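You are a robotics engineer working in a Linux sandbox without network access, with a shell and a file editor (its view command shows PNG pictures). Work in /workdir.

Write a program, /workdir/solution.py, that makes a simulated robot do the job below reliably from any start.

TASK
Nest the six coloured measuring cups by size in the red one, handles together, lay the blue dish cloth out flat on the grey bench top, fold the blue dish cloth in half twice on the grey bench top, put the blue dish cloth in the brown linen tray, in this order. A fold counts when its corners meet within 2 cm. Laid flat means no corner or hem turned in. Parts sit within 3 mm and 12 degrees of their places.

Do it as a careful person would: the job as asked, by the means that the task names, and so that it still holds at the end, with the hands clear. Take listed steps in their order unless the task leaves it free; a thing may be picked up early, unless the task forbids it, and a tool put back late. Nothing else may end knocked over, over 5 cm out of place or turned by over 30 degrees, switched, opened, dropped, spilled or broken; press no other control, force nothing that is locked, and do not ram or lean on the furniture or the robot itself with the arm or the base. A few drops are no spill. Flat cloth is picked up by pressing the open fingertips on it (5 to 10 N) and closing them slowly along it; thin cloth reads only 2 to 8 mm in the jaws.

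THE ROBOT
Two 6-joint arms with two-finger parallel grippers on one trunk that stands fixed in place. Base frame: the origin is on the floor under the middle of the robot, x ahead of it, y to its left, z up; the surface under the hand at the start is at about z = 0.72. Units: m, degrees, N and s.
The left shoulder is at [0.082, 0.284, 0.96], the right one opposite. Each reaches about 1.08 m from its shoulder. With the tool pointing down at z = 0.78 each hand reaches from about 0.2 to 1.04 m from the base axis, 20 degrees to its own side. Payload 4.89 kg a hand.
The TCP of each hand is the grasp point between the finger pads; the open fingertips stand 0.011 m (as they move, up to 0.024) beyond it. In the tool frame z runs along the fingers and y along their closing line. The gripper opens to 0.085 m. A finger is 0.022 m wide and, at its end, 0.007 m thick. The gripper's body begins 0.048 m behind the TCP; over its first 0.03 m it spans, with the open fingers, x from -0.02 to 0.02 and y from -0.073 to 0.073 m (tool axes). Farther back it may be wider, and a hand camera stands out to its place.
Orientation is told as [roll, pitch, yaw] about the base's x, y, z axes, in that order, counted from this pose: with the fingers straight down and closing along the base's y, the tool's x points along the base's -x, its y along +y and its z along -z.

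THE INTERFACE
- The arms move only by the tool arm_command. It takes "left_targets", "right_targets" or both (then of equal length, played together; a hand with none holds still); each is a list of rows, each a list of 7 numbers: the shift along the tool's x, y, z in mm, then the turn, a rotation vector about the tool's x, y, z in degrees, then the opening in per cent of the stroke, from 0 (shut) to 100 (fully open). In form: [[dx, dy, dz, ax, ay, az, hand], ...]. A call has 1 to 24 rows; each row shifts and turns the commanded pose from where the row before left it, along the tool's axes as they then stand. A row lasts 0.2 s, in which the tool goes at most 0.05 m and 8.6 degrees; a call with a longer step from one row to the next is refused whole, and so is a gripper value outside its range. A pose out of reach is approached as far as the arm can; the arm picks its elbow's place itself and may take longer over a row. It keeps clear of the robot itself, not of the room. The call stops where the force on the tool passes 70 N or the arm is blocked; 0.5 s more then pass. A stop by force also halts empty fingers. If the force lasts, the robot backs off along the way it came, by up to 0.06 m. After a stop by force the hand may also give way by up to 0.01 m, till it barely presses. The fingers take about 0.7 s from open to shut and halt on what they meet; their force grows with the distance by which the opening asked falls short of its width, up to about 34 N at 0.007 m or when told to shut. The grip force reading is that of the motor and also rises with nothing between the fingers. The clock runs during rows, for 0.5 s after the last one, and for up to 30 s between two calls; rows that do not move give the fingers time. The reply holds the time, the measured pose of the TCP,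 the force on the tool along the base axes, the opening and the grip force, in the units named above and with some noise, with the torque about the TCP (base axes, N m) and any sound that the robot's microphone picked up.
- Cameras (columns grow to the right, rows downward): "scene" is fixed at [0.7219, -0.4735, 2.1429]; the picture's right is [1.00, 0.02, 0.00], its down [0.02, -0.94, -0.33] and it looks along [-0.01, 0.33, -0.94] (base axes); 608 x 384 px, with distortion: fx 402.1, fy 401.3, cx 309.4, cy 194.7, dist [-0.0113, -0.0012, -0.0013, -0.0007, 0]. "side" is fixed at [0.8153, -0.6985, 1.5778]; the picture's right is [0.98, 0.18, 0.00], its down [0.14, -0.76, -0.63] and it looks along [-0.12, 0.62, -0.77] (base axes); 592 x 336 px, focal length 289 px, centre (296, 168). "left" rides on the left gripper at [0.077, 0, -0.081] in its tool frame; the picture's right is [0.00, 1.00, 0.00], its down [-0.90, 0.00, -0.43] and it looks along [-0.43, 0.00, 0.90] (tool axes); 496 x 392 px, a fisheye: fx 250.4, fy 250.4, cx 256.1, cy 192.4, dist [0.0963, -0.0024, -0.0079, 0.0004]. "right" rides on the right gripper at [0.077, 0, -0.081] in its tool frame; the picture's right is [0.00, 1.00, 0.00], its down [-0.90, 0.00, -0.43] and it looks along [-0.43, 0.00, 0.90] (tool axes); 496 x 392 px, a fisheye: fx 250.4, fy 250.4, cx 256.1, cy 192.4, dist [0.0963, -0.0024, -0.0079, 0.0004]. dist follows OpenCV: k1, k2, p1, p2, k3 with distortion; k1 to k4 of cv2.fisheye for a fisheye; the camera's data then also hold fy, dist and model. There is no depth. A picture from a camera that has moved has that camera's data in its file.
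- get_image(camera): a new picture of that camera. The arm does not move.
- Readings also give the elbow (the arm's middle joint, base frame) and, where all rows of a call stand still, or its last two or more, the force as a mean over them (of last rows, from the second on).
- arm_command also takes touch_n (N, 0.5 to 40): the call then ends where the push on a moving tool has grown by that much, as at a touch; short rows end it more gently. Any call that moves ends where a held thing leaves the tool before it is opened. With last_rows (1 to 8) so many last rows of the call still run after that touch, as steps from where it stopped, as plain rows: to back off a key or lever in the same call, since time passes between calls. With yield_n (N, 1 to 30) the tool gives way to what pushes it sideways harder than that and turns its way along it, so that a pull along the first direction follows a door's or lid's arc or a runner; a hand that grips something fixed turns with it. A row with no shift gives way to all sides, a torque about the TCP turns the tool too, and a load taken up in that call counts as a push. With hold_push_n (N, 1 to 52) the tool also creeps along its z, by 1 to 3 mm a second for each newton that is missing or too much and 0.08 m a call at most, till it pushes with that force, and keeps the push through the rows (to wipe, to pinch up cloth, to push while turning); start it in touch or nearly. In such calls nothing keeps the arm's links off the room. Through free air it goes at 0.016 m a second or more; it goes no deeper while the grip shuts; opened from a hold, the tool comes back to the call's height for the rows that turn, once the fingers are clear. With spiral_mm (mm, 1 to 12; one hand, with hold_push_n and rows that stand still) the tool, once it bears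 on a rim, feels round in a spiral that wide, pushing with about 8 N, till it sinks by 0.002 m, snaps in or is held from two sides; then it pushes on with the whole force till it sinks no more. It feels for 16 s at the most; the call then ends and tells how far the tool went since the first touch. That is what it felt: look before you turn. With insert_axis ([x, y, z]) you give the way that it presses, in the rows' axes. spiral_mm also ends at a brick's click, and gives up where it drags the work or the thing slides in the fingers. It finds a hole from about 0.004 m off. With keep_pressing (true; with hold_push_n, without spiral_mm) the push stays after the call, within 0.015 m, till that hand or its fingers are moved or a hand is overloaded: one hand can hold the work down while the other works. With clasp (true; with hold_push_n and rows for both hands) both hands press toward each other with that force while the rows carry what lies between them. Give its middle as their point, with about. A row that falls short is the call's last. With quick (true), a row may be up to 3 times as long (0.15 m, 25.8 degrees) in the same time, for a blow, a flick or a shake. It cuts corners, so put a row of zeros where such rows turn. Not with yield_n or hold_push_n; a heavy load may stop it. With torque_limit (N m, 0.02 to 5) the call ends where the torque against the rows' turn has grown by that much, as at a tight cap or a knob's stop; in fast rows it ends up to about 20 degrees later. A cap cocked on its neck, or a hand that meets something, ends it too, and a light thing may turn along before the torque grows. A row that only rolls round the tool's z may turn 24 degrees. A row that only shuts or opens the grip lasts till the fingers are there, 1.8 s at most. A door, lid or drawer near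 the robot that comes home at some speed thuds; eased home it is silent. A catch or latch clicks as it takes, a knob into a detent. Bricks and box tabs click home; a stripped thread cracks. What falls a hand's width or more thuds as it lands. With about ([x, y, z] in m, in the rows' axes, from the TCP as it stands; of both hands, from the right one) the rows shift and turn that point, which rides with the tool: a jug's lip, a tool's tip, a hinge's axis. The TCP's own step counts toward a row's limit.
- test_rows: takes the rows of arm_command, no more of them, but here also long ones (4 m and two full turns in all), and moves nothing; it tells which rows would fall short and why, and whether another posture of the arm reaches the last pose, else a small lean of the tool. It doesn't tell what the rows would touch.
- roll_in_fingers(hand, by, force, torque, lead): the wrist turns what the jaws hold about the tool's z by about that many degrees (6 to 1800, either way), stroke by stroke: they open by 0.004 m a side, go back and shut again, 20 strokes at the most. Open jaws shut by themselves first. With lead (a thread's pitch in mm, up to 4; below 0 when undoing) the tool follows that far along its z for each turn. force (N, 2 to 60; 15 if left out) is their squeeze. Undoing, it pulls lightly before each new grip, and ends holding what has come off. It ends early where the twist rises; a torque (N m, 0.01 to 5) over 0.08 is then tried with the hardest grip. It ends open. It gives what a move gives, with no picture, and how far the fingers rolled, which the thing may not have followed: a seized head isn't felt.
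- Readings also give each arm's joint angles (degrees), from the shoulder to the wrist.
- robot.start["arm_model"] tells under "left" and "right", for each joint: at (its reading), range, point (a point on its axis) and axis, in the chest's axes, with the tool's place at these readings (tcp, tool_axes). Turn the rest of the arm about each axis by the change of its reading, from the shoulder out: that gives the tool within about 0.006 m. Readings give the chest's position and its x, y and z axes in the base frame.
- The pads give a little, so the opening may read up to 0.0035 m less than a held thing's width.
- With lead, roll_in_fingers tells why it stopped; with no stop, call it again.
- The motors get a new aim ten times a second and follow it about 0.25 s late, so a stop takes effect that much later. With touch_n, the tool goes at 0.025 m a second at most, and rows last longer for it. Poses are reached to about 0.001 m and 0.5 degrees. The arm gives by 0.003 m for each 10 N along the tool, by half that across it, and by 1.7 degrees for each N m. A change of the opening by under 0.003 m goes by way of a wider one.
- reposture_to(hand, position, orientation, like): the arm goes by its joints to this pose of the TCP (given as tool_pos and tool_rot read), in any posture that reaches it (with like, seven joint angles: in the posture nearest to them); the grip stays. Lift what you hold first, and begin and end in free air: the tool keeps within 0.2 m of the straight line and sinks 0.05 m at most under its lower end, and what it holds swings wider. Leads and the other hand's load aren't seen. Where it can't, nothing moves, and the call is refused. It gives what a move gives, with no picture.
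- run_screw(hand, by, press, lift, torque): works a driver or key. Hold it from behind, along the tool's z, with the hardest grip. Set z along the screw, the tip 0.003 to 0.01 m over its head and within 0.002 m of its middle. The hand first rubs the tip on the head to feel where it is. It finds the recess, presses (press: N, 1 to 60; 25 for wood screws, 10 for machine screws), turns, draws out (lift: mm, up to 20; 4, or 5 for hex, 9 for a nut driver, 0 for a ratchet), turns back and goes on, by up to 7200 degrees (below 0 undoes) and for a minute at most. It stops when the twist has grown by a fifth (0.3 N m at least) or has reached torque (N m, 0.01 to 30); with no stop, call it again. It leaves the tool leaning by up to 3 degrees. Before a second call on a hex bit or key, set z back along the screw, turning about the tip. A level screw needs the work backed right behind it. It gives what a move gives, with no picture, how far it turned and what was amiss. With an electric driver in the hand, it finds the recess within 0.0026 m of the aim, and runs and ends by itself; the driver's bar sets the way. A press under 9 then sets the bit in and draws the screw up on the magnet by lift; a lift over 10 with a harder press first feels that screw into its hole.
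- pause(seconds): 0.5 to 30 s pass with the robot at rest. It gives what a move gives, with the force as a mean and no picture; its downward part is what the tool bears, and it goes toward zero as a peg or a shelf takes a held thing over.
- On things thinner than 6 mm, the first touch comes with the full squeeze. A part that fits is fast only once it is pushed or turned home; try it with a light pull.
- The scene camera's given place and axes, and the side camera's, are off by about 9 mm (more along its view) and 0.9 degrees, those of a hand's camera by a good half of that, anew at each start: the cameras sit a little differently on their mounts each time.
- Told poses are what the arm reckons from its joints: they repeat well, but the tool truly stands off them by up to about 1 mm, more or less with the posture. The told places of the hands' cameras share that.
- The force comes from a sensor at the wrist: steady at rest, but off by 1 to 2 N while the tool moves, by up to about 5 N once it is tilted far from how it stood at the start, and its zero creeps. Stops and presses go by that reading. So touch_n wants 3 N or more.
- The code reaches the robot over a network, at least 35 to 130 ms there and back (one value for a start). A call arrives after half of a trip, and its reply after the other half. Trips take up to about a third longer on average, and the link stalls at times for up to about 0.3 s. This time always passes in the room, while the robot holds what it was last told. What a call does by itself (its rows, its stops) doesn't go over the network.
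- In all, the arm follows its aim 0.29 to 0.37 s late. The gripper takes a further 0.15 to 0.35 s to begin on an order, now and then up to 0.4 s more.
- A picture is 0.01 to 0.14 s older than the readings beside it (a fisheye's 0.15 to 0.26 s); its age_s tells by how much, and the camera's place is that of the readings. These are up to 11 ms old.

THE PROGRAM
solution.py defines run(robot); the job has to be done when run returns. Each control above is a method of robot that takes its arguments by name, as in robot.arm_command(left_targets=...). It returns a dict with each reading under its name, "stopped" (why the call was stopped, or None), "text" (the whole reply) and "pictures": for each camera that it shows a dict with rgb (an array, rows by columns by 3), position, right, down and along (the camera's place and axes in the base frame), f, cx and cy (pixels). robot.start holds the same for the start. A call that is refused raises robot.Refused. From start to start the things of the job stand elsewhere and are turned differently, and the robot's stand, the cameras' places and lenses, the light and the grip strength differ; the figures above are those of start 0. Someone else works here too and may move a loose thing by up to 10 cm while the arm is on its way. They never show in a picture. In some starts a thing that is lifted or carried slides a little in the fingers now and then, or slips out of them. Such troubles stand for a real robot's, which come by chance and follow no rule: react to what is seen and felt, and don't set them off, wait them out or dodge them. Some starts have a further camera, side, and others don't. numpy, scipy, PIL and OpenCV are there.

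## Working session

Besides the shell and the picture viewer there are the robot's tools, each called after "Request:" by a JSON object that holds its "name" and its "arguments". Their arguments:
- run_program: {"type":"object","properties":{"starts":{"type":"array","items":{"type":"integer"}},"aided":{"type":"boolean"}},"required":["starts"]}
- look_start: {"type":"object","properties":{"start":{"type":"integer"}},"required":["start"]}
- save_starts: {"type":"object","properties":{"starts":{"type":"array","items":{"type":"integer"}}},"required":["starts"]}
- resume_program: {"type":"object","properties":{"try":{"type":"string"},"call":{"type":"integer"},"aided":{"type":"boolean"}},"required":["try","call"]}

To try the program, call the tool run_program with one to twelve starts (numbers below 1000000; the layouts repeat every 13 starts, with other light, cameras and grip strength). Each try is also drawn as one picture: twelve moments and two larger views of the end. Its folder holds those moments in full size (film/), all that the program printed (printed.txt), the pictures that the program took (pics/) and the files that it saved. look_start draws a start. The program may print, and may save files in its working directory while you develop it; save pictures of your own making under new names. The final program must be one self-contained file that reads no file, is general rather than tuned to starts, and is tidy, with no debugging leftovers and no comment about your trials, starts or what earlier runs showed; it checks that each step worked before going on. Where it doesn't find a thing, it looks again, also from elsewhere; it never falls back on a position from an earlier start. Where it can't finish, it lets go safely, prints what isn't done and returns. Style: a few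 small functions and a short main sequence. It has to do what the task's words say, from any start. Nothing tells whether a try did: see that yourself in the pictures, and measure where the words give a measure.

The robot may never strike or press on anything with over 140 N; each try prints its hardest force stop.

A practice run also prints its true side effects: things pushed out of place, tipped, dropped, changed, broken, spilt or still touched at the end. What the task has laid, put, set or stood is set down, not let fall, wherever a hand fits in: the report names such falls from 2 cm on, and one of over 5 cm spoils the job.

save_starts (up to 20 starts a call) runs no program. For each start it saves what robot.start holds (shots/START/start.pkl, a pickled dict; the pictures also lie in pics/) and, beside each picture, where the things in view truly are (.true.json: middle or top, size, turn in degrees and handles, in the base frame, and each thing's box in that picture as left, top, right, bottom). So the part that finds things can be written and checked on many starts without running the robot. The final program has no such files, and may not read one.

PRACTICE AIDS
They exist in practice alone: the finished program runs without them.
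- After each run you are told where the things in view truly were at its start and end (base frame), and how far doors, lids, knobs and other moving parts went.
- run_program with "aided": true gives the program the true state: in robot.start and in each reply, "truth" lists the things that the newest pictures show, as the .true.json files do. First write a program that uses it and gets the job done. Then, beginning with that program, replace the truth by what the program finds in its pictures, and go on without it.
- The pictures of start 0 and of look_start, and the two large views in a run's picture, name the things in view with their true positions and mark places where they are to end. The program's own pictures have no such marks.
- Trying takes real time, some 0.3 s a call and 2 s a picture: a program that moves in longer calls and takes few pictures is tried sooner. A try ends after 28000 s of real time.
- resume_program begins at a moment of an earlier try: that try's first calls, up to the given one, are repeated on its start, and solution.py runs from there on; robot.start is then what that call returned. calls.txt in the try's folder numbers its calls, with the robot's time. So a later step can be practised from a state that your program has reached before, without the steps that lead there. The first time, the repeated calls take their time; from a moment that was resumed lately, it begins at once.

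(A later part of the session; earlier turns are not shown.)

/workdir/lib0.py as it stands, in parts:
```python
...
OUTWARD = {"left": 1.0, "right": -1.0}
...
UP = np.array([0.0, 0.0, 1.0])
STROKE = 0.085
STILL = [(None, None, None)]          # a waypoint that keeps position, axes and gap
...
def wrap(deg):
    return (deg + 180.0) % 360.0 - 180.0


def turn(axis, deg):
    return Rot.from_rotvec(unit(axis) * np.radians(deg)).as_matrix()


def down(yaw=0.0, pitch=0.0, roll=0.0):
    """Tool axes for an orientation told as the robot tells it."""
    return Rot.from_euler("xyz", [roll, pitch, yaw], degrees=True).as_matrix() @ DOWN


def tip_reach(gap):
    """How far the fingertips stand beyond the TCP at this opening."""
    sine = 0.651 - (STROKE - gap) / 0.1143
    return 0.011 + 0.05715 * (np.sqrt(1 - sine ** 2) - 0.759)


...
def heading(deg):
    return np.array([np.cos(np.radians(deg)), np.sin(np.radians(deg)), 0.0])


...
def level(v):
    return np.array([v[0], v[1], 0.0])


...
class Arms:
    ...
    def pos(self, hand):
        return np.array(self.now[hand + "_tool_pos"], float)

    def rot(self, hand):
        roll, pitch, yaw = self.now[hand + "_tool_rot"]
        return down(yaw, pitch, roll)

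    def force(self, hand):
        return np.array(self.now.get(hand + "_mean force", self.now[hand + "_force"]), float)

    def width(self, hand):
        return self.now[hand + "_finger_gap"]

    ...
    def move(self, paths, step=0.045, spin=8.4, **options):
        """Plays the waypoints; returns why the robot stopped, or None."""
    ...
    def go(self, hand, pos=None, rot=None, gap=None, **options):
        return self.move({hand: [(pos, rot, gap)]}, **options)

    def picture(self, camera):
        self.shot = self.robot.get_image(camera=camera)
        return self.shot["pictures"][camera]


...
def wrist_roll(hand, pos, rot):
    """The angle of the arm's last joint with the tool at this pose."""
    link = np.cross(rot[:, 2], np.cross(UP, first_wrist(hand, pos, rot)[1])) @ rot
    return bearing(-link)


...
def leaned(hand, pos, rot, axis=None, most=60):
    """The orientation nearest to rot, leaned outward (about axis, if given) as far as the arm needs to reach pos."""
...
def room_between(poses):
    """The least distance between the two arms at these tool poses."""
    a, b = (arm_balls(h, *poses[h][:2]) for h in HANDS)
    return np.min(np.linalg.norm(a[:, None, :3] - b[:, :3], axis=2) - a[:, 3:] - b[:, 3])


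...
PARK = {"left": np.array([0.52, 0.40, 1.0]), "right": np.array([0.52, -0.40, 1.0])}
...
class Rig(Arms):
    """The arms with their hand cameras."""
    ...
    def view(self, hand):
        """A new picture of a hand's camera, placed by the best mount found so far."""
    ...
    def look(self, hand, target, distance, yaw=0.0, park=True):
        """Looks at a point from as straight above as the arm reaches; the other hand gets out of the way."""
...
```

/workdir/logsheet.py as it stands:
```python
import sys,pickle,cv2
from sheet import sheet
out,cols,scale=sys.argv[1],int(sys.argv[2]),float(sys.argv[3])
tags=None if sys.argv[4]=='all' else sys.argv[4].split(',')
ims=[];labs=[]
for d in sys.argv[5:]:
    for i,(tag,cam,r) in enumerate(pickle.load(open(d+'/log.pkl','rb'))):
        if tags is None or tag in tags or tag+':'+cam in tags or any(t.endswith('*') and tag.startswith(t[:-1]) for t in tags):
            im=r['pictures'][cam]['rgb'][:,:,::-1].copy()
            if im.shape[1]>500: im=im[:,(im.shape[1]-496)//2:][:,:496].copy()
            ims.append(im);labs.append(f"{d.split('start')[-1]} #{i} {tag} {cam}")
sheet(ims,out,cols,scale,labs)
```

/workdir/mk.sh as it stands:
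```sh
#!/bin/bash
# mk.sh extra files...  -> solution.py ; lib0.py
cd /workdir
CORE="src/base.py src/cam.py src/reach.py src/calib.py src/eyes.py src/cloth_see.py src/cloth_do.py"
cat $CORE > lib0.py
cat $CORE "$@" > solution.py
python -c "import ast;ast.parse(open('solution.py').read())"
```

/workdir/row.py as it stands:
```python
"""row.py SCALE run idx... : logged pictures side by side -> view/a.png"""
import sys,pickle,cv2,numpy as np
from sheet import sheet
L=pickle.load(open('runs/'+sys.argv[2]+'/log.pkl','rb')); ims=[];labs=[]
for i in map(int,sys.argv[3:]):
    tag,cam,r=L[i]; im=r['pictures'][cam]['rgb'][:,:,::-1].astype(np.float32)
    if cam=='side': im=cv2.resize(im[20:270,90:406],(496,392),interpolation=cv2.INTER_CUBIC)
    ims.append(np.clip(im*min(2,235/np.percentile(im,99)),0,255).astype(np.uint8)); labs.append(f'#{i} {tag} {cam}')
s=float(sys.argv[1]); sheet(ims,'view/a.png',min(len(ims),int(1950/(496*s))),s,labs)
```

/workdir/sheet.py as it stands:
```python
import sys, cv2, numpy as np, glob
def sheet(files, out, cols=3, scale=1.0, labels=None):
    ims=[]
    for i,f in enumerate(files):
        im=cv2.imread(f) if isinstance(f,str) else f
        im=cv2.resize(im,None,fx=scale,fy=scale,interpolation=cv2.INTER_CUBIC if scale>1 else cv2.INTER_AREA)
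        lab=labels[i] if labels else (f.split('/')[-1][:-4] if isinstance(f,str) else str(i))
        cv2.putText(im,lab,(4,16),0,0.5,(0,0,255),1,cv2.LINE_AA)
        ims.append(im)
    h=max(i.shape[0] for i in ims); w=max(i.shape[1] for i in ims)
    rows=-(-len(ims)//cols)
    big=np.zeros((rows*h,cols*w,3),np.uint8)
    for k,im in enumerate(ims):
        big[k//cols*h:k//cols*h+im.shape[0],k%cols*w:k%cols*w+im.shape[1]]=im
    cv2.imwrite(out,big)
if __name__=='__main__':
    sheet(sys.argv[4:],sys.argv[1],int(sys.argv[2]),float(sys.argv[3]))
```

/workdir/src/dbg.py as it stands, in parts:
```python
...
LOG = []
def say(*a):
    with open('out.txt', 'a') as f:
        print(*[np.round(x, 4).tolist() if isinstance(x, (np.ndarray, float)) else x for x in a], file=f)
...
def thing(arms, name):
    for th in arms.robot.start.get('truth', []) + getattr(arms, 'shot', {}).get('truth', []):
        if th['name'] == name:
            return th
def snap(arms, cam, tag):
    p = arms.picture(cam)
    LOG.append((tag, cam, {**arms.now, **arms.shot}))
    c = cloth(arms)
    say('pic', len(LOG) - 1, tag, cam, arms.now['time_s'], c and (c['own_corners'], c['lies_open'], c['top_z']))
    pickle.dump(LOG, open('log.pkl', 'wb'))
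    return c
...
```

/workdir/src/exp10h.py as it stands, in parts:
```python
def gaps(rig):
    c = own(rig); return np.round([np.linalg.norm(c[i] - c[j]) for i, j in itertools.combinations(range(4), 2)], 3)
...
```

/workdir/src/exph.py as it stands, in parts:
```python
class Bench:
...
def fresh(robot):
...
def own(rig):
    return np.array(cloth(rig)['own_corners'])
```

View /workdir/view/a.png

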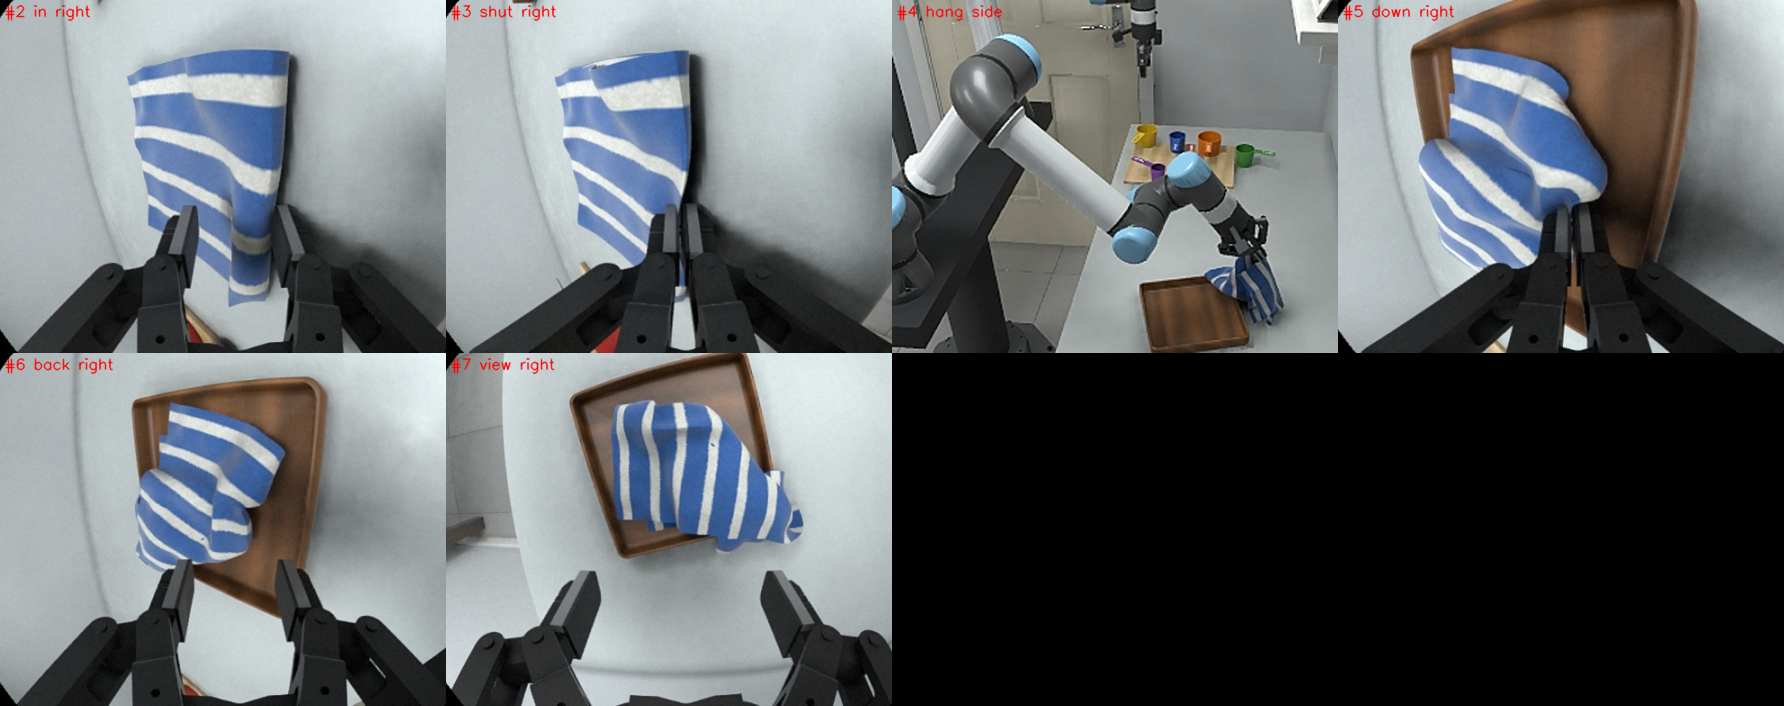

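```bash
cd /workdir
cat > src/exp13.py <<'E'
def scoop(h, lip, yaw, lean, gap, splay=0.0):
    ahead = heading(yaw); rot = turn(np.cross(UP, ahead), -lean) @ turn(ahead, -OUTWARD[h] * splay) @ down(yaw - 90 * OUTWARD[h])
    up = rot[:, 1] * np.sign(rot[:, 1] @ ahead)
    return lip + gap / 2 * up - tip_reach(gap) * rot[:, 2] + (0.011 * abs(rot[2, 0]) + 0.007 * up[2]) * UP, rot, gap
def into_tray(rig, bench, splay, off, h='right'):
    yaw = wrap(4 * bench.tray_yaw) / 4; a = heading(yaw); c = level(bench.tray) + 0.725 * UP + off * np.cross(UP, a)
    S = lambda p, g=0.0: scoop(h, p, yaw, 35, g, splay)
    end = c - 0.058 * a + 0.012 * UP; start = c + 0.16 * a + 0.14 * UP
    rig.move({h: [(rig.pos(h) + [0.06, 0, 0.1], None, None), (rig.pos(h) + [0.12, 0, 0.2], None, None), S(start + 0.05 * UP), S(start)] + STILL}, step=0.025)
    snap(rig, 'side', 'hang')
    rig.move({h: [S(level(start + (end - start) * t) + (end[2] + 0.128 * (1 - t ** 1.8)) * UP) for t in np.linspace(0.08, 1, 12)] + STILL}, step=0.04)
    snap(rig, h, 'down')
    rig.move({h: [S(end, g) for g in (0.015, 0.03, 0.045, 0.045)]})
    rig.go(h, rig.pos(h) - 0.09 * rig.rot(h)[:, 2], step=0.012)
    snap(rig, h, 'back')
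def run(robot):
    rig = fresh(robot); bench = Bench(rig)
    nose = np.array([0.531, -0.065, 0.7215]); yaw = -3; a = heading(yaw); s = np.cross(UP, a)
    A = lambda d, z, g: scoop('left', nose + 0.062 * s + d * a + z * UP, yaw, 35, g, 20)
    B = lambda d, z, g: scoop('right', nose - 0.015 * s + d * a + z * UP, yaw, 45, g, 18)
    print(room_between({'left': A(0, 0.02, 0), 'right': B(0.03, 0, 0.045)}))
    rig.move({'left': [A(-0.03, 0.08, 0.045), A(-0.03, 0, 0.045)], 'right': [B(-0.05, 0.08, 0.045), B(-0.05, 0.0, 0.045)]})
    rig.move({'left': [A(0.008, 0, 0.045)] + STILL}, step=0.01)
    rig.move({'left': [A(0.008, 0, g) for g in np.linspace(0.04, 0, 8)] + STILL * 2})
    snap(rig, 'right', 'shut'); say(rig.width('left'), rig.force('left'))
    rig.move({'left': [A(0.015, 0.028, 0)] + STILL}, step=0.008)
    snap(rig, 'right', 'up')
    rig.move({'right': [B(0.036, 0.0, 0.045), B(0.038, 0.006, 0.045)] + STILL}, step=0.012)
    snap(rig, 'right', 'in')
    rig.move({'right': [B(0.038, 0.006, g) for g in np.linspace(0.04, 0, 8)] + STILL * 2})
    snap(rig, 'right', 'shut'); say(rig.width('right'), rig.force('right'))
    rig.move({'left': [A(0.015, 0.028, 0.035)] * 3 + [A(-0.04, 0.04, 0.035), A(-0.05, 0.12, 0.035), (PARK['left'], down(), None)]})
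    into_tray(rig, bench, 18, -0.015)
    v = rig.look('right', level(bench.tray) + 0.725 * UP, 0.3); say('GAPS', gaps(rig), own(rig))
E
./mk.sh src/dbg.py src/exph.py src/exp10h.py src/exp13.py; python mock.py 8 flat | tail -5
```

```text
0.07124770629642696
calls 15 time 39
```

Request:
{"name": "resume_program", "arguments": {"try": "016_start8", "call": 88, "aided": true}}

```text
start 8: the program ran to its end; ended at 250 s after 26 calls; force stops 0; side effects: none; picture: runs/018_start8/film.png
truly, at the start (base frame, m): orange nesting cup middle [0.727, 0.342, 0.76], turned -90.0 degrees; yellow nesting cup middle [0.509, 0.376, 0.76], turned -108.0 degrees; green nesting cup middle [0.874, 0.315, 0.748], turned -17.0 degrees; blue nesting cup middle [0.623, 0.336, 0.76], turned -90.0 degrees; purple nesting cup middle [0.552, 0.186, 0.76], turned 148.0 degrees; blue dish cloth middle [0.712, -0.09, 0.744], its own corners [[0.659, -0.12, 0.721], [0.708, -0.211, 0.721], [0.734, -0.145, 0.721], [0.715, 0.06, 0.721]], 23% lying open; grey bench top top [0.789, -0.04, 0.72], turned -90.0 degrees; linen tray top [0.728, -0.39, 0.725], turned -75.0 degrees; drying board middle [0.644, 0.295, 0.726], turned -90.0 degrees; red nesting cup middle [0.675, 0.245, 0.76], turned 90.0 degrees; brown linen tray middle [0.728, -0.39, 0.735], turned -75.0 degrees
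truly, at the end (base frame, m): orange nesting cup middle [0.727, 0.342, 0.76], turned -90.0 degrees; yellow nesting cup middle [0.509, 0.376, 0.76], turned -108.0 degrees; green nesting cup middle [0.874, 0.315, 0.748], turned -17.0 degrees; blue nesting cup middle [0.623, 0.336, 0.76], turned -90.0 degrees; purple nesting cup middle [0.552, 0.186, 0.76], turned 148.0 degrees; blue dish cloth middle [0.713, -0.396, 0.73], its own corners [[0.808, -0.454, 0.726], [0.809, -0.449, 0.729], [0.815, -0.443, 0.73], [0.807, -0.441, 0.734]], 26% lying open; grey bench top top [0.789, -0.04, 0.72], turned -90.0 degrees; linen tray top [0.728, -0.39, 0.725], turned -75.0 degrees; brown linen tray middle [0.728, -0.39, 0.735], turned -75.0 degrees; drying board middle [0.644, 0.295, 0.726], turned -90.0 degrees; red nesting cup middle [0.675, 0.245, 0.76], turned 90.0 degrees; door lever middle [0.339, 0.772, 1.021], turned to -0.0 degrees (shut 0.0, open 40.0)
truly, parts that move: door lever turns from 0 (shut) to 40 (open) degrees: -0 at the start, -0 to -0 on the way, -0 at the end
0.07124770629642696
```

```bash
cd /workdir; cat runs/018_start8/out.txt | cut -c1-300; python row.py 0.9 018_start8 2 3 4 5 6 7 8 9
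```

```text
pic 2 shut right 217.5 ([[0.685, -0.151, 0.721], [0.69, -0.148, 0.723], [0.699, -0.14, 0.724], [0.691, -0.136, 0.732]], 0.26, 0.744)
0.0024 [4.09, 1.33, 4.18]
pic 3 up right 219.4 ([[0.683, -0.151, 0.721], [0.688, -0.148, 0.724], [0.697, -0.14, 0.724], [0.69, -0.135, 0.732]], 0.24, 0.763)
pic 4 in right 222.3 ([[0.684, -0.15, 0.721], [0.689, -0.147, 0.724], [0.699, -0.139, 0.724], [0.691, -0.135, 0.732]], 0.24, 0.764)
pic 5 shut right 225.3 ([[0.684, -0.15, 0.721], [0.689, -0.147, 0.724], [0.698, -0.139, 0.724], [0.69, -0.135, 0.732]], 0.24, 0.764)
0.004 [0.67, 0.2, 1.46]
pic 6 hang side 237.7 ([[0.893, -0.417, 0.74], [0.902, -0.417, 0.742], [0.916, -0.411, 0.738], [0.92, -0.407, 0.75]], 0.1, 0.904)
pic 7 down right 241.3 ([[0.808, -0.454, 0.726], [0.809, -0.449, 0.729], [0.815, -0.442, 0.73], [0.807, -0.441, 0.735]], 0.24, 0.776)
pic 8 back right 245.5 ([[0.808, -0.454, 0.726], [0.809, -0.449, 0.729], [0.815, -0.443, 0.73], [0.807, -0.441, 0.734]], 0.26, 0.755)
GAPS [0.006, 0.014, 0.015, 0.009, 0.01, 0.009] [[0.808, -0.454, 0.726], [0.809, -0.449, 0.729], [0.815, -0.443, 0.73], [0.807, -0.441, 0.734]]
```

View /workdir/view/a.png

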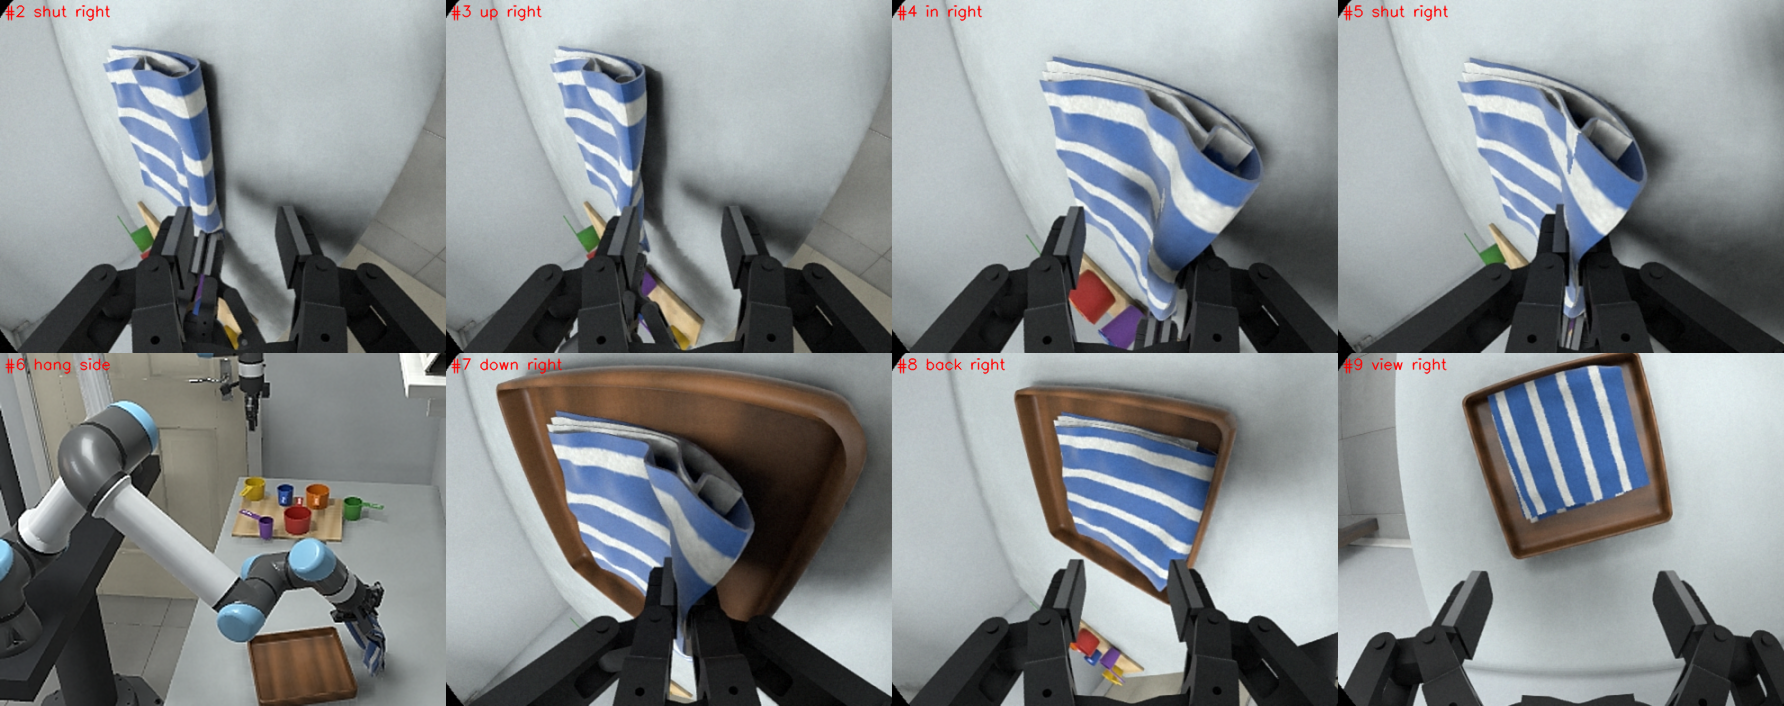

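```bash
cd /workdir
python - <<'E'
import json,glob
for n in (7,):
    for t in json.load(open(glob.glob(f'shots/{n}/pics/*left.true.json')[0]))['things']:
        if 'cup' in t['name'] and t['name'][:3] in ('gre','red','ora'): print(t)
from sheet import sheet
import cv2
fs=[glob.glob(f'shots/{n}/pics/*left.png')[0] for n in range(13)]
sheet([cv2.imread(f)[:300] for f in fs],'view/a.png',5,0.78,[str(n) for n in range(13)])
E
```

```text
{'name': 'orange nesting cup', 'centre': [0.677, 0.392, 0.76], 'size': [0.137, 0.078, 0.056], 'yaw': -90.0, 'tilt': 0, 'foot_top_z': [0.732, 0.788], 'box': [245, 166, 346, 228]}
{'name': 'green nesting cup', 'centre': [0.812, 0.194, 0.738], 'size': [0.129, 0.062, 0.056], 'yaw': -33.0, 'tilt': 36, 'foot_top_z': [0.678, 0.799], 'box': [164, 232, 203, 278]}
{'name': 'red nesting cup', 'centre': [0.625, 0.295, 0.76], 'size': [0.141, 0.086, 0.056], 'yaw': 90.0, 'tilt': 0, 'foot_top_z': [0.732, 0.788], 'box': [167, 128, 279, 198]}
```

View /workdir/view/a.png

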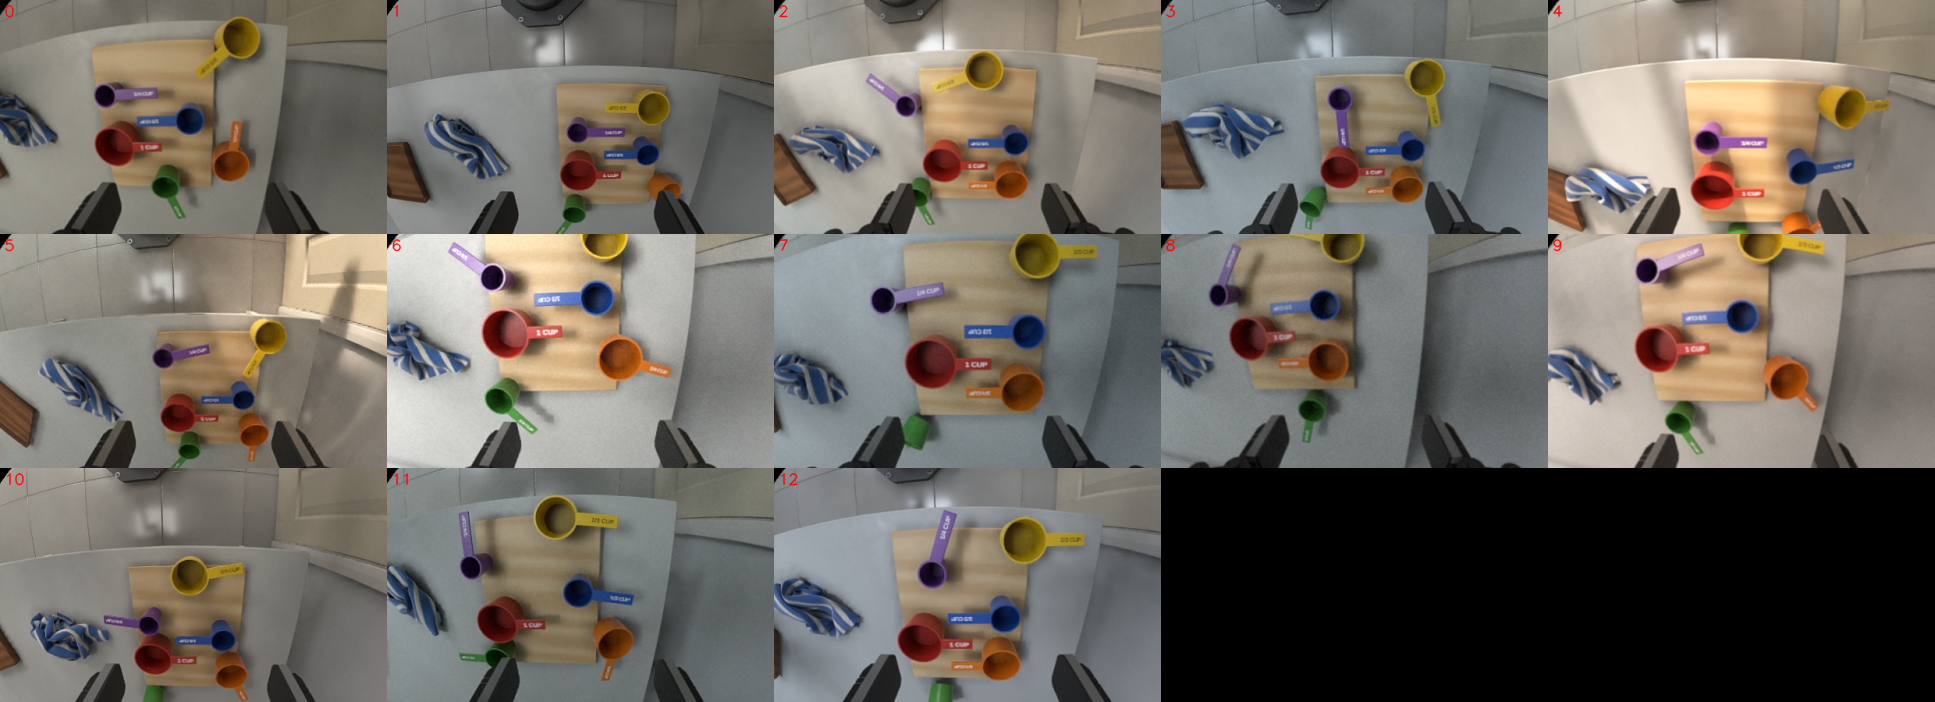

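```bash
cd /workdir; python - <<'E'
import json,glob,numpy as np
for n in range(13):
    T={}
    for f in glob.glob(f'shots/{n}/pics/*.true.json'):
        for t in json.load(open(f))['things']: T[t['name']]=t
    s=''
    for c in 'red orange yellow green blue purple'.split():
        t=T.get(c+' nesting cup')
        if not t: s+=' --'; continue
        a=np.radians(t['yaw']); p=np.array(t['centre'][:2])-(t['size'][0]-t['size'][1])/2*np.array([np.cos(a),np.sin(a)])
        s+=f" {c[0]}({p[0]:.2f},{p[1]:.2f},{t['centre'][2]*1000-700:.0f}|{t['yaw']:.0f}"+(f" T{t['tilt']}" if t['tilt'] else '')+')'
    print(n,s)
E
cat > src/exp14.py <<'E'
CUPS = dict(zip("red orange yellow green blue purple".split(), (0.043, 0.039, 0.035, 0.031, 0.027, 0.023)))
def true_cup(rig, name):
    t = [t for t in rig.shot['truth'] + rig.robot.start['truth'] if t['name'] == name + ' nesting cup'][0]
    p = np.array(t['centre']) - (t['size'][0] - t['size'][1]) / 2 * heading(t['yaw']); p[2] += 0.028
    return p, t['yaw'], t['tilt']
def shot(rig, tag, h='left'):
    rig.move({h: STILL * 2}); rig.view(h); LOG[-1] = (tag,) + LOG[-1][1:]; pickle.dump(LOG, open('log.pkl', 'wb'))
def run(robot):
    rig = Rig(robot); h = 'left'; side = int(robot.start['left_tool_pos'][0] * 1e4) % 2
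    b = thing(rig, 'drying board')['centre']
    rig.look(h, np.array([b[0] + 0.03, b[1], 0.75]), 0.45); LOG[-1] = ('over',) + LOG[-1][1:]
    rig.look('right', np.array([b[0] + 0.05, -0.3, 0.72]), 0.55, park=False); LOG[-1] = ('tray',) + LOG[-1][1:]
    rig.picture(h); outer = 'red'
    for name in list(CUPS)[1:]:
        p, yaw, tilt = true_cup(rig, name); r = CUPS[name]
        k = (len(name) + side) % 2
        if abs(wrist_roll(h, p, down(yaw + 180 * k))) > 165: k = 1 - k
        rot = leaned(h, p + 0.08 * UP, down(yaw + 180 * k)); gap = min(2 * r + 0.014, STROKE)
        rig.move({h: [(level(rig.pos(h)) + 0.9 * UP, None, None), (p + 0.1 * UP, rot, STROKE)]}); shot(rig, 'pre_' + name)
        if tilt or rot[2, 2] > -0.999:
            rig.go(h, p + 0.05 * UP); shot(rig, 'low_' + name); outer = None; continue
        z = tip_reach(2 * r) - 0.013
        rig.go(h, p + 0.035 * UP, None, gap); shot(rig, 'low_' + name)
        if outer is None: continue
        s = rig.go(h, p + z * UP, step=0.005, touch_n=5)
        rig.move({h: [(None, None, 0.0)] + STILL}); say(name, 'grip', s, rig.width(h), rig.force(h), rig.now['left_grip_force'])
        rig.go(h, level(p) + 0.89 * UP, step=0.03); shot(rig, 'held_' + name)
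        q, qyaw, _ = true_cup(rig, outer); rot = down(90 + 180 * k)
        rig.go(h, q + (z + 0.056 + 0.03) * UP, rot); shot(rig, 'high_' + name)
        rig.go(h, q + (z + 0.056 + 0.004) * UP); shot(rig, 'near_' + name)
        say('off', true_cup(rig, name), true_cup(rig, outer))
        s = rig.go(h, q + (z + 0.0145) * UP, step=0.005, touch_n=4); say('in', s, rig.pos(h) - q, rig.force(h)); shot(rig, 'in_' + name)
        rig.move({h: [(None, None, gap)] + STILL}); rig.go(h, q + 0.08 * UP); shot(rig, 'done_' + name)
        say('done', true_cup(rig, name), true_cup(rig, outer)); outer = name
E
./mk.sh src/dbg.py src/exp14.py; python mock.py 1 | tail -5
```

```text
0  r(0.78,0.22,60|90) o(0.83,0.46,48|177) y(0.58,0.45,58|-48 T12) g(0.87,0.31,60|19) b(0.72,0.37,60|-90) p(0.67,0.22,60|90)
1  r(0.68,0.22,60|90) o(0.74,0.44,50|46 T14) y(0.52,0.37,60|-90) g(0.80,0.20,60|-31) b(0.62,0.37,60|-90) p(0.57,0.22,60|90)
2  r(0.68,0.32,60|90) o(0.73,0.47,60|-90) y(0.48,0.40,60|-71) g(0.78,0.24,48|16) b(0.62,0.47,60|-90) p(0.55,0.25,48|-130)
3  r(0.72,0.27,60|90) o(0.78,0.42,60|-90) y(0.53,0.44,60|18) g(0.84,0.19,48|-15 T15) b(0.67,0.42,60|-90) p(0.57,0.28,60|2)
4  r(0.78,0.22,60|90) o(0.91,0.41,60|139) y(0.61,0.45,47|95 T13) g(0.95,0.26,48|-94) b(0.73,0.39,60|100) p(0.67,0.22,60|90)
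5  r(0.78,0.22,60|90) o(0.83,0.41,60|3) y(0.58,0.42,60|-27) g(0.89,0.24,60|-33) b(0.72,0.37,60|-90) p(0.62,0.19,60|102)
6  r(0.62,0.27,60|90) o(0.67,0.46,60|75) y(0.48,0.43,60|-128) g(0.75,0.23,60|40) b(0.57,0.42,60|-90) p(0.53,0.26,60|-131)
7  r(0.62,0.27,60|90) o(0.68,0.42,60|-90) y(0.46,0.43,60|100) g(0.78,0.21,38|-33 T36) b(0.57,0.42,60|-90) p(0.52,0.20,48|96)
8  r(0.68,0.22,60|90) o(0.73,0.37,60|-90) y(0.52,0.41,60|-108) g(0.84,0.32,48|-17) b(0.62,0.37,60|-90) p(0.58,0.17,60|148)
9  r(0.68,0.22,60|90) o(0.74,0.45,50|44 T11) y(0.50,0.40,60|84) g(0.84,0.23,48|22) b(0.62,0.37,60|-90) p(0.54,0.22,60|104)
10  r(0.78,0.22,60|90) o(0.82,0.40,60|28) y(0.59,0.30,60|100) g(0.94,0.19,45|11 T15) b(0.72,0.37,60|-90) p(0.69,0.22,60|-98)
11  r(0.78,0.22,60|90) o(0.82,0.45,56|-9 T12) y(0.59,0.34,60|86) g(0.86,0.20,60|-91) b(0.71,0.38,60|83) p(0.66,0.18,60|-179)
12  r(0.68,0.22,60|90) o(0.73,0.37,60|-90) y(0.49,0.39,60|95) g(0.84,0.24,38|-14 T36) b(0.62,0.37,60|-90) p(0.55,0.25,60|161)
calls 23 time 45
```

Request:
{"name": "run_program", "arguments": {"starts": [15,21], "aided": true}}

```text
start 15: the program ran to its end; ended at 164 s after 128 calls; force stops 0; side effects: none; picture: runs/019_start15/film.png
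truly, at the start (base frame, m): orange nesting cup middle [0.727, 0.442, 0.76], turned -90.0 degrees; yellow nesting cup middle [0.491, 0.374, 0.76], turned -71.0 degrees; green nesting cup middle [0.808, 0.251, 0.748], turned 16.0 degrees; blue nesting cup middle [0.623, 0.436, 0.76], turned -90.0 degrees; purple nesting cup middle [0.522, 0.221, 0.748], turned -130.0 degrees; blue dish cloth middle [0.646, -0.014, 0.74], its own corners [[0.592, -0.044, 0.721], [0.643, -0.118, 0.721], [0.68, -0.081, 0.721], [0.668, 0.14, 0.721]], 23% lying open; grey bench top top [0.789, 0.06, 0.72], turned -90.0 degrees; linen tray top [0.749, -0.273, 0.725], turned -67.0 degrees; red nesting cup middle [0.675, 0.345, 0.76], turned 90.0 degrees; brown linen tray middle [0.749, -0.273, 0.735], turned -67.0 degrees; drying board middle [0.644, 0.395, 0.726], turned -90.0 degrees
truly, at the end (base frame, m): orange nesting cup middle [0.675, 0.347, 0.764], turned 90.0 degrees; yellow nesting cup middle [0.675, 0.35, 0.768], turned 90.0 degrees; green nesting cup middle [0.675, 0.351, 0.772], turned 90.0 degrees; blue nesting cup middle [0.675, 0.352, 0.776], turned 90.0 degrees; purple nesting cup middle [0.675, 0.355, 0.78], turned 90.0 degrees; blue dish cloth middle [0.646, -0.014, 0.74], its own corners [[0.592, -0.044, 0.721], [0.643, -0.118, 0.721], [0.68, -0.081, 0.721], [0.668, 0.14, 0.721]], 23% lying open; grey bench top top [0.789, 0.06, 0.72], turned -90.0 degrees; linen tray top [0.749, -0.273, 0.725], turned -67.0 degrees; red nesting cup middle [0.675, 0.345, 0.76], turned 90.0 degrees; drying board middle [0.644, 0.395, 0.726], turned -90.0 degrees

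start 21: the program ran to its end; ended at 158 s after 127 calls; force stops 0; side effects: none; picture: runs/019_start21/film.png
truly, at the start (base frame, m): orange nesting cup middle [0.727, 0.342, 0.76], turned -90.0 degrees; yellow nesting cup middle [0.509, 0.376, 0.76], turned -108.0 degrees; green nesting cup middle [0.874, 0.315, 0.748], turned -17.0 degrees; blue nesting cup middle [0.623, 0.336, 0.76], turned -90.0 degrees; purple nesting cup middle [0.552, 0.186, 0.76], turned 148.0 degrees; blue dish cloth middle [0.712, -0.09, 0.744], its own corners [[0.659, -0.12, 0.721], [0.708, -0.211, 0.721], [0.734, -0.145, 0.721], [0.715, 0.06, 0.721]], 23% lying open; grey bench top top [0.789, -0.04, 0.72], turned -90.0 degrees; linen tray top [0.728, -0.39, 0.725], turned -75.0 degrees; red nesting cup middle [0.675, 0.245, 0.76], turned 90.0 degrees; drying board middle [0.644, 0.295, 0.726], turned -90.0 degrees
truly, at the end (base frame, m): orange nesting cup middle [0.675, 0.247, 0.764], turned 89.0 degrees; yellow nesting cup middle [0.537, 0.318, 0.76], turned -108.0 degrees; green nesting cup middle [0.547, 0.38, 0.764], turned 89.0 degrees; blue nesting cup middle [0.547, 0.38, 0.768], turned 90.0 degrees; purple nesting cup middle [0.547, 0.383, 0.772], turned 90.0 degrees; blue dish cloth middle [0.712, -0.09, 0.744], its own corners [[0.659, -0.12, 0.721], [0.708, -0.211, 0.721], [0.734, -0.145, 0.721], [0.715, 0.06, 0.721]], 23% lying open; grey bench top top [0.789, -0.04, 0.72], turned -90.0 degrees; linen tray top [0.728, -0.39, 0.725], turned -75.0 degrees; drying board middle [0.644, 0.295, 0.726], turned -90.0 degrees; red nesting cup middle [0.675, 0.245, 0.76], turned 90.0 degrees
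```

```bash
cd /workdir; cat runs/019_start15/out.txt runs/019_start21/out.txt | sed 's/array//g; s/np.float64//g' | cut -c1-200; python logsheet.py view/a.png 5 0.78 'low_orange,held_orange,high_orange,near_orange,done_orange,low_blue,held_blue,high_blue,near_blue,done_blue' runs/019_start15 runs/019_start21
```

```text
orange grip None 0.0777 [0.39, -0.15, 0.88] 29.0
off (([0.675 , 0.3175, 0.849 ]), 90.0, 0) (([0.675 , 0.3175, 0.788 ]), 90.0, 0)
in None [0.0001, -0.0005, 0.015] [0.0, 0.1, -0.7]
done (([0.675 , 0.3175, 0.792 ]), 90.0, 0) (([0.675 , 0.3175, 0.788 ]), 90.0, 0)
yellow grip None 0.0696 [-0.37, 0.03, 0.48] 28.8
off (([0.675 , 0.3165, 0.852 ]), 90.0, 0) (([0.675 , 0.3175, 0.792 ]), 90.0, 0)
in None [0.0, 0.0006, 0.0182] [-0.3, -0.1, 0.2]
done (([0.675 , 0.3185, 0.796 ]), 90.0, 0) (([0.675 , 0.3175, 0.792 ]), 90.0, 0)
green grip None 0.0614 [-0.37, -0.1, 2.17] 28.5
off (([0.675 , 0.3185, 0.855 ]), 90.0, 0) (([0.675 , 0.3185, 0.796 ]), 90.0, 0)
in None [0.0001, 0.0, 0.0205] [-0.1, 0.0, 0.1]
done (([0.675 , 0.3185, 0.8   ]), 90.0, 0) (([0.675 , 0.3185, 0.796 ]), 90.0, 0)
blue grip None 0.0536 [-0.21, 0.42, 0.33] 28.7
off (([0.674 , 0.3175, 0.86  ]), 90.0, 0) (([0.675 , 0.3185, 0.8   ]), 90.0, 0)
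in None [0.001, 0.0004, 0.022] [0.1, 0.2, 0.3]
done (([0.675 , 0.3185, 0.804 ]), 90.0, 0) (([0.675 , 0.3175, 0.8   ]), 90.0, 0)
purple grip None 0.0455 [0.17, -0.32, 0.62] 28.9
off (([0.67434553, 0.31750571, 0.864     ]), 89.0, 0) (([0.675 , 0.3185, 0.804 ]), 90.0, 0)
in None [-0.0001, 0.0002, 0.023] [-0.4, -0.5, -0.5]
done (([0.675 , 0.3175, 0.808 ]), 90.0, 0) (([0.675 , 0.3165, 0.804 ]), 90.0, 0)
orange grip None 0.0777 [0.31, 0.42, 1.54] 39.7
off (([0.67448515, 0.21650449, 0.848     ]), 89.0, 0) (([0.675 , 0.2175, 0.788 ]), 90.0, 0)
in None [-0.0001, 0.0001, 0.0152] [0.3, 0.3, -1.0]
done (([0.67448515, 0.21750449, 0.792     ]), 89.0, 0) (([0.675 , 0.2175, 0.788 ]), 90.0, 0)
yellow grip None 0.0 [0.69, 0.17, -0.71] 32.2
off (([0.54773404, 0.34795828, 0.788     ]), -108.0, 0) (([0.67448515, 0.21750449, 0.792     ]), 89.0, 0)
in None [-0.0002, 0.0001, 0.0185] [0.6, 0.7, -0.2]
done (([0.54773404, 0.34795828, 0.788     ]), -108.0, 0) (([0.67448515, 0.21750449, 0.792     ]), 89.0, 0)
green grip None 0.0616 [0.91, 0.12, 1.05] 39.7
off (([0.54758466, 0.3475051 , 0.848     ]), 91.0, 0) (([0.54773404, 0.34795828, 0.788     ]), -108.0, 0)
in None [0.0002, 0.0003, 0.0198] [0.8, -0.2, -0.5]
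done (([0.54741534, 0.3475051 , 0.792     ]), 89.0, 0) (([0.54773404, 0.34795828, 0.788     ]), -108.0, 0)
blue grip stopped in row 6 (left hand): the force on the tool changed by as much as was asked; the commanded pose now lies on the row's line, as far along as the tool got 0.0537 [0.73, -0.11, 0.22] 39
off (([0.547 , 0.3465, 0.849 ]), 90.0, 0) (([0.54641534, 0.3465051 , 0.792     ]), 89.0, 0)
in None [-0.0001, 0.0001, 0.0224] [0.4, 0.0, -0.6]
done (([0.547 , 0.3455, 0.796 ]), 90.0, 0) (([0.54641534, 0.3465051 , 0.792     ]), 89.0, 0)
purple grip None 0.0455 [0.98, 0.46, 1.11] 39.8
off (([0.548 , 0.3465, 0.856 ]), 90.0, 1) (([0.547 , 0.3455, 0.796 ]), 90.0, 0)
in None [0.0003, 0.0006, 0.0232] [0.5, -0.1, -0.7]
done (([0.547 , 0.3455, 0.8   ]), 90.0, 0) (([0.547 , 0.3445, 0.796 ]), 90.0, 0)
```

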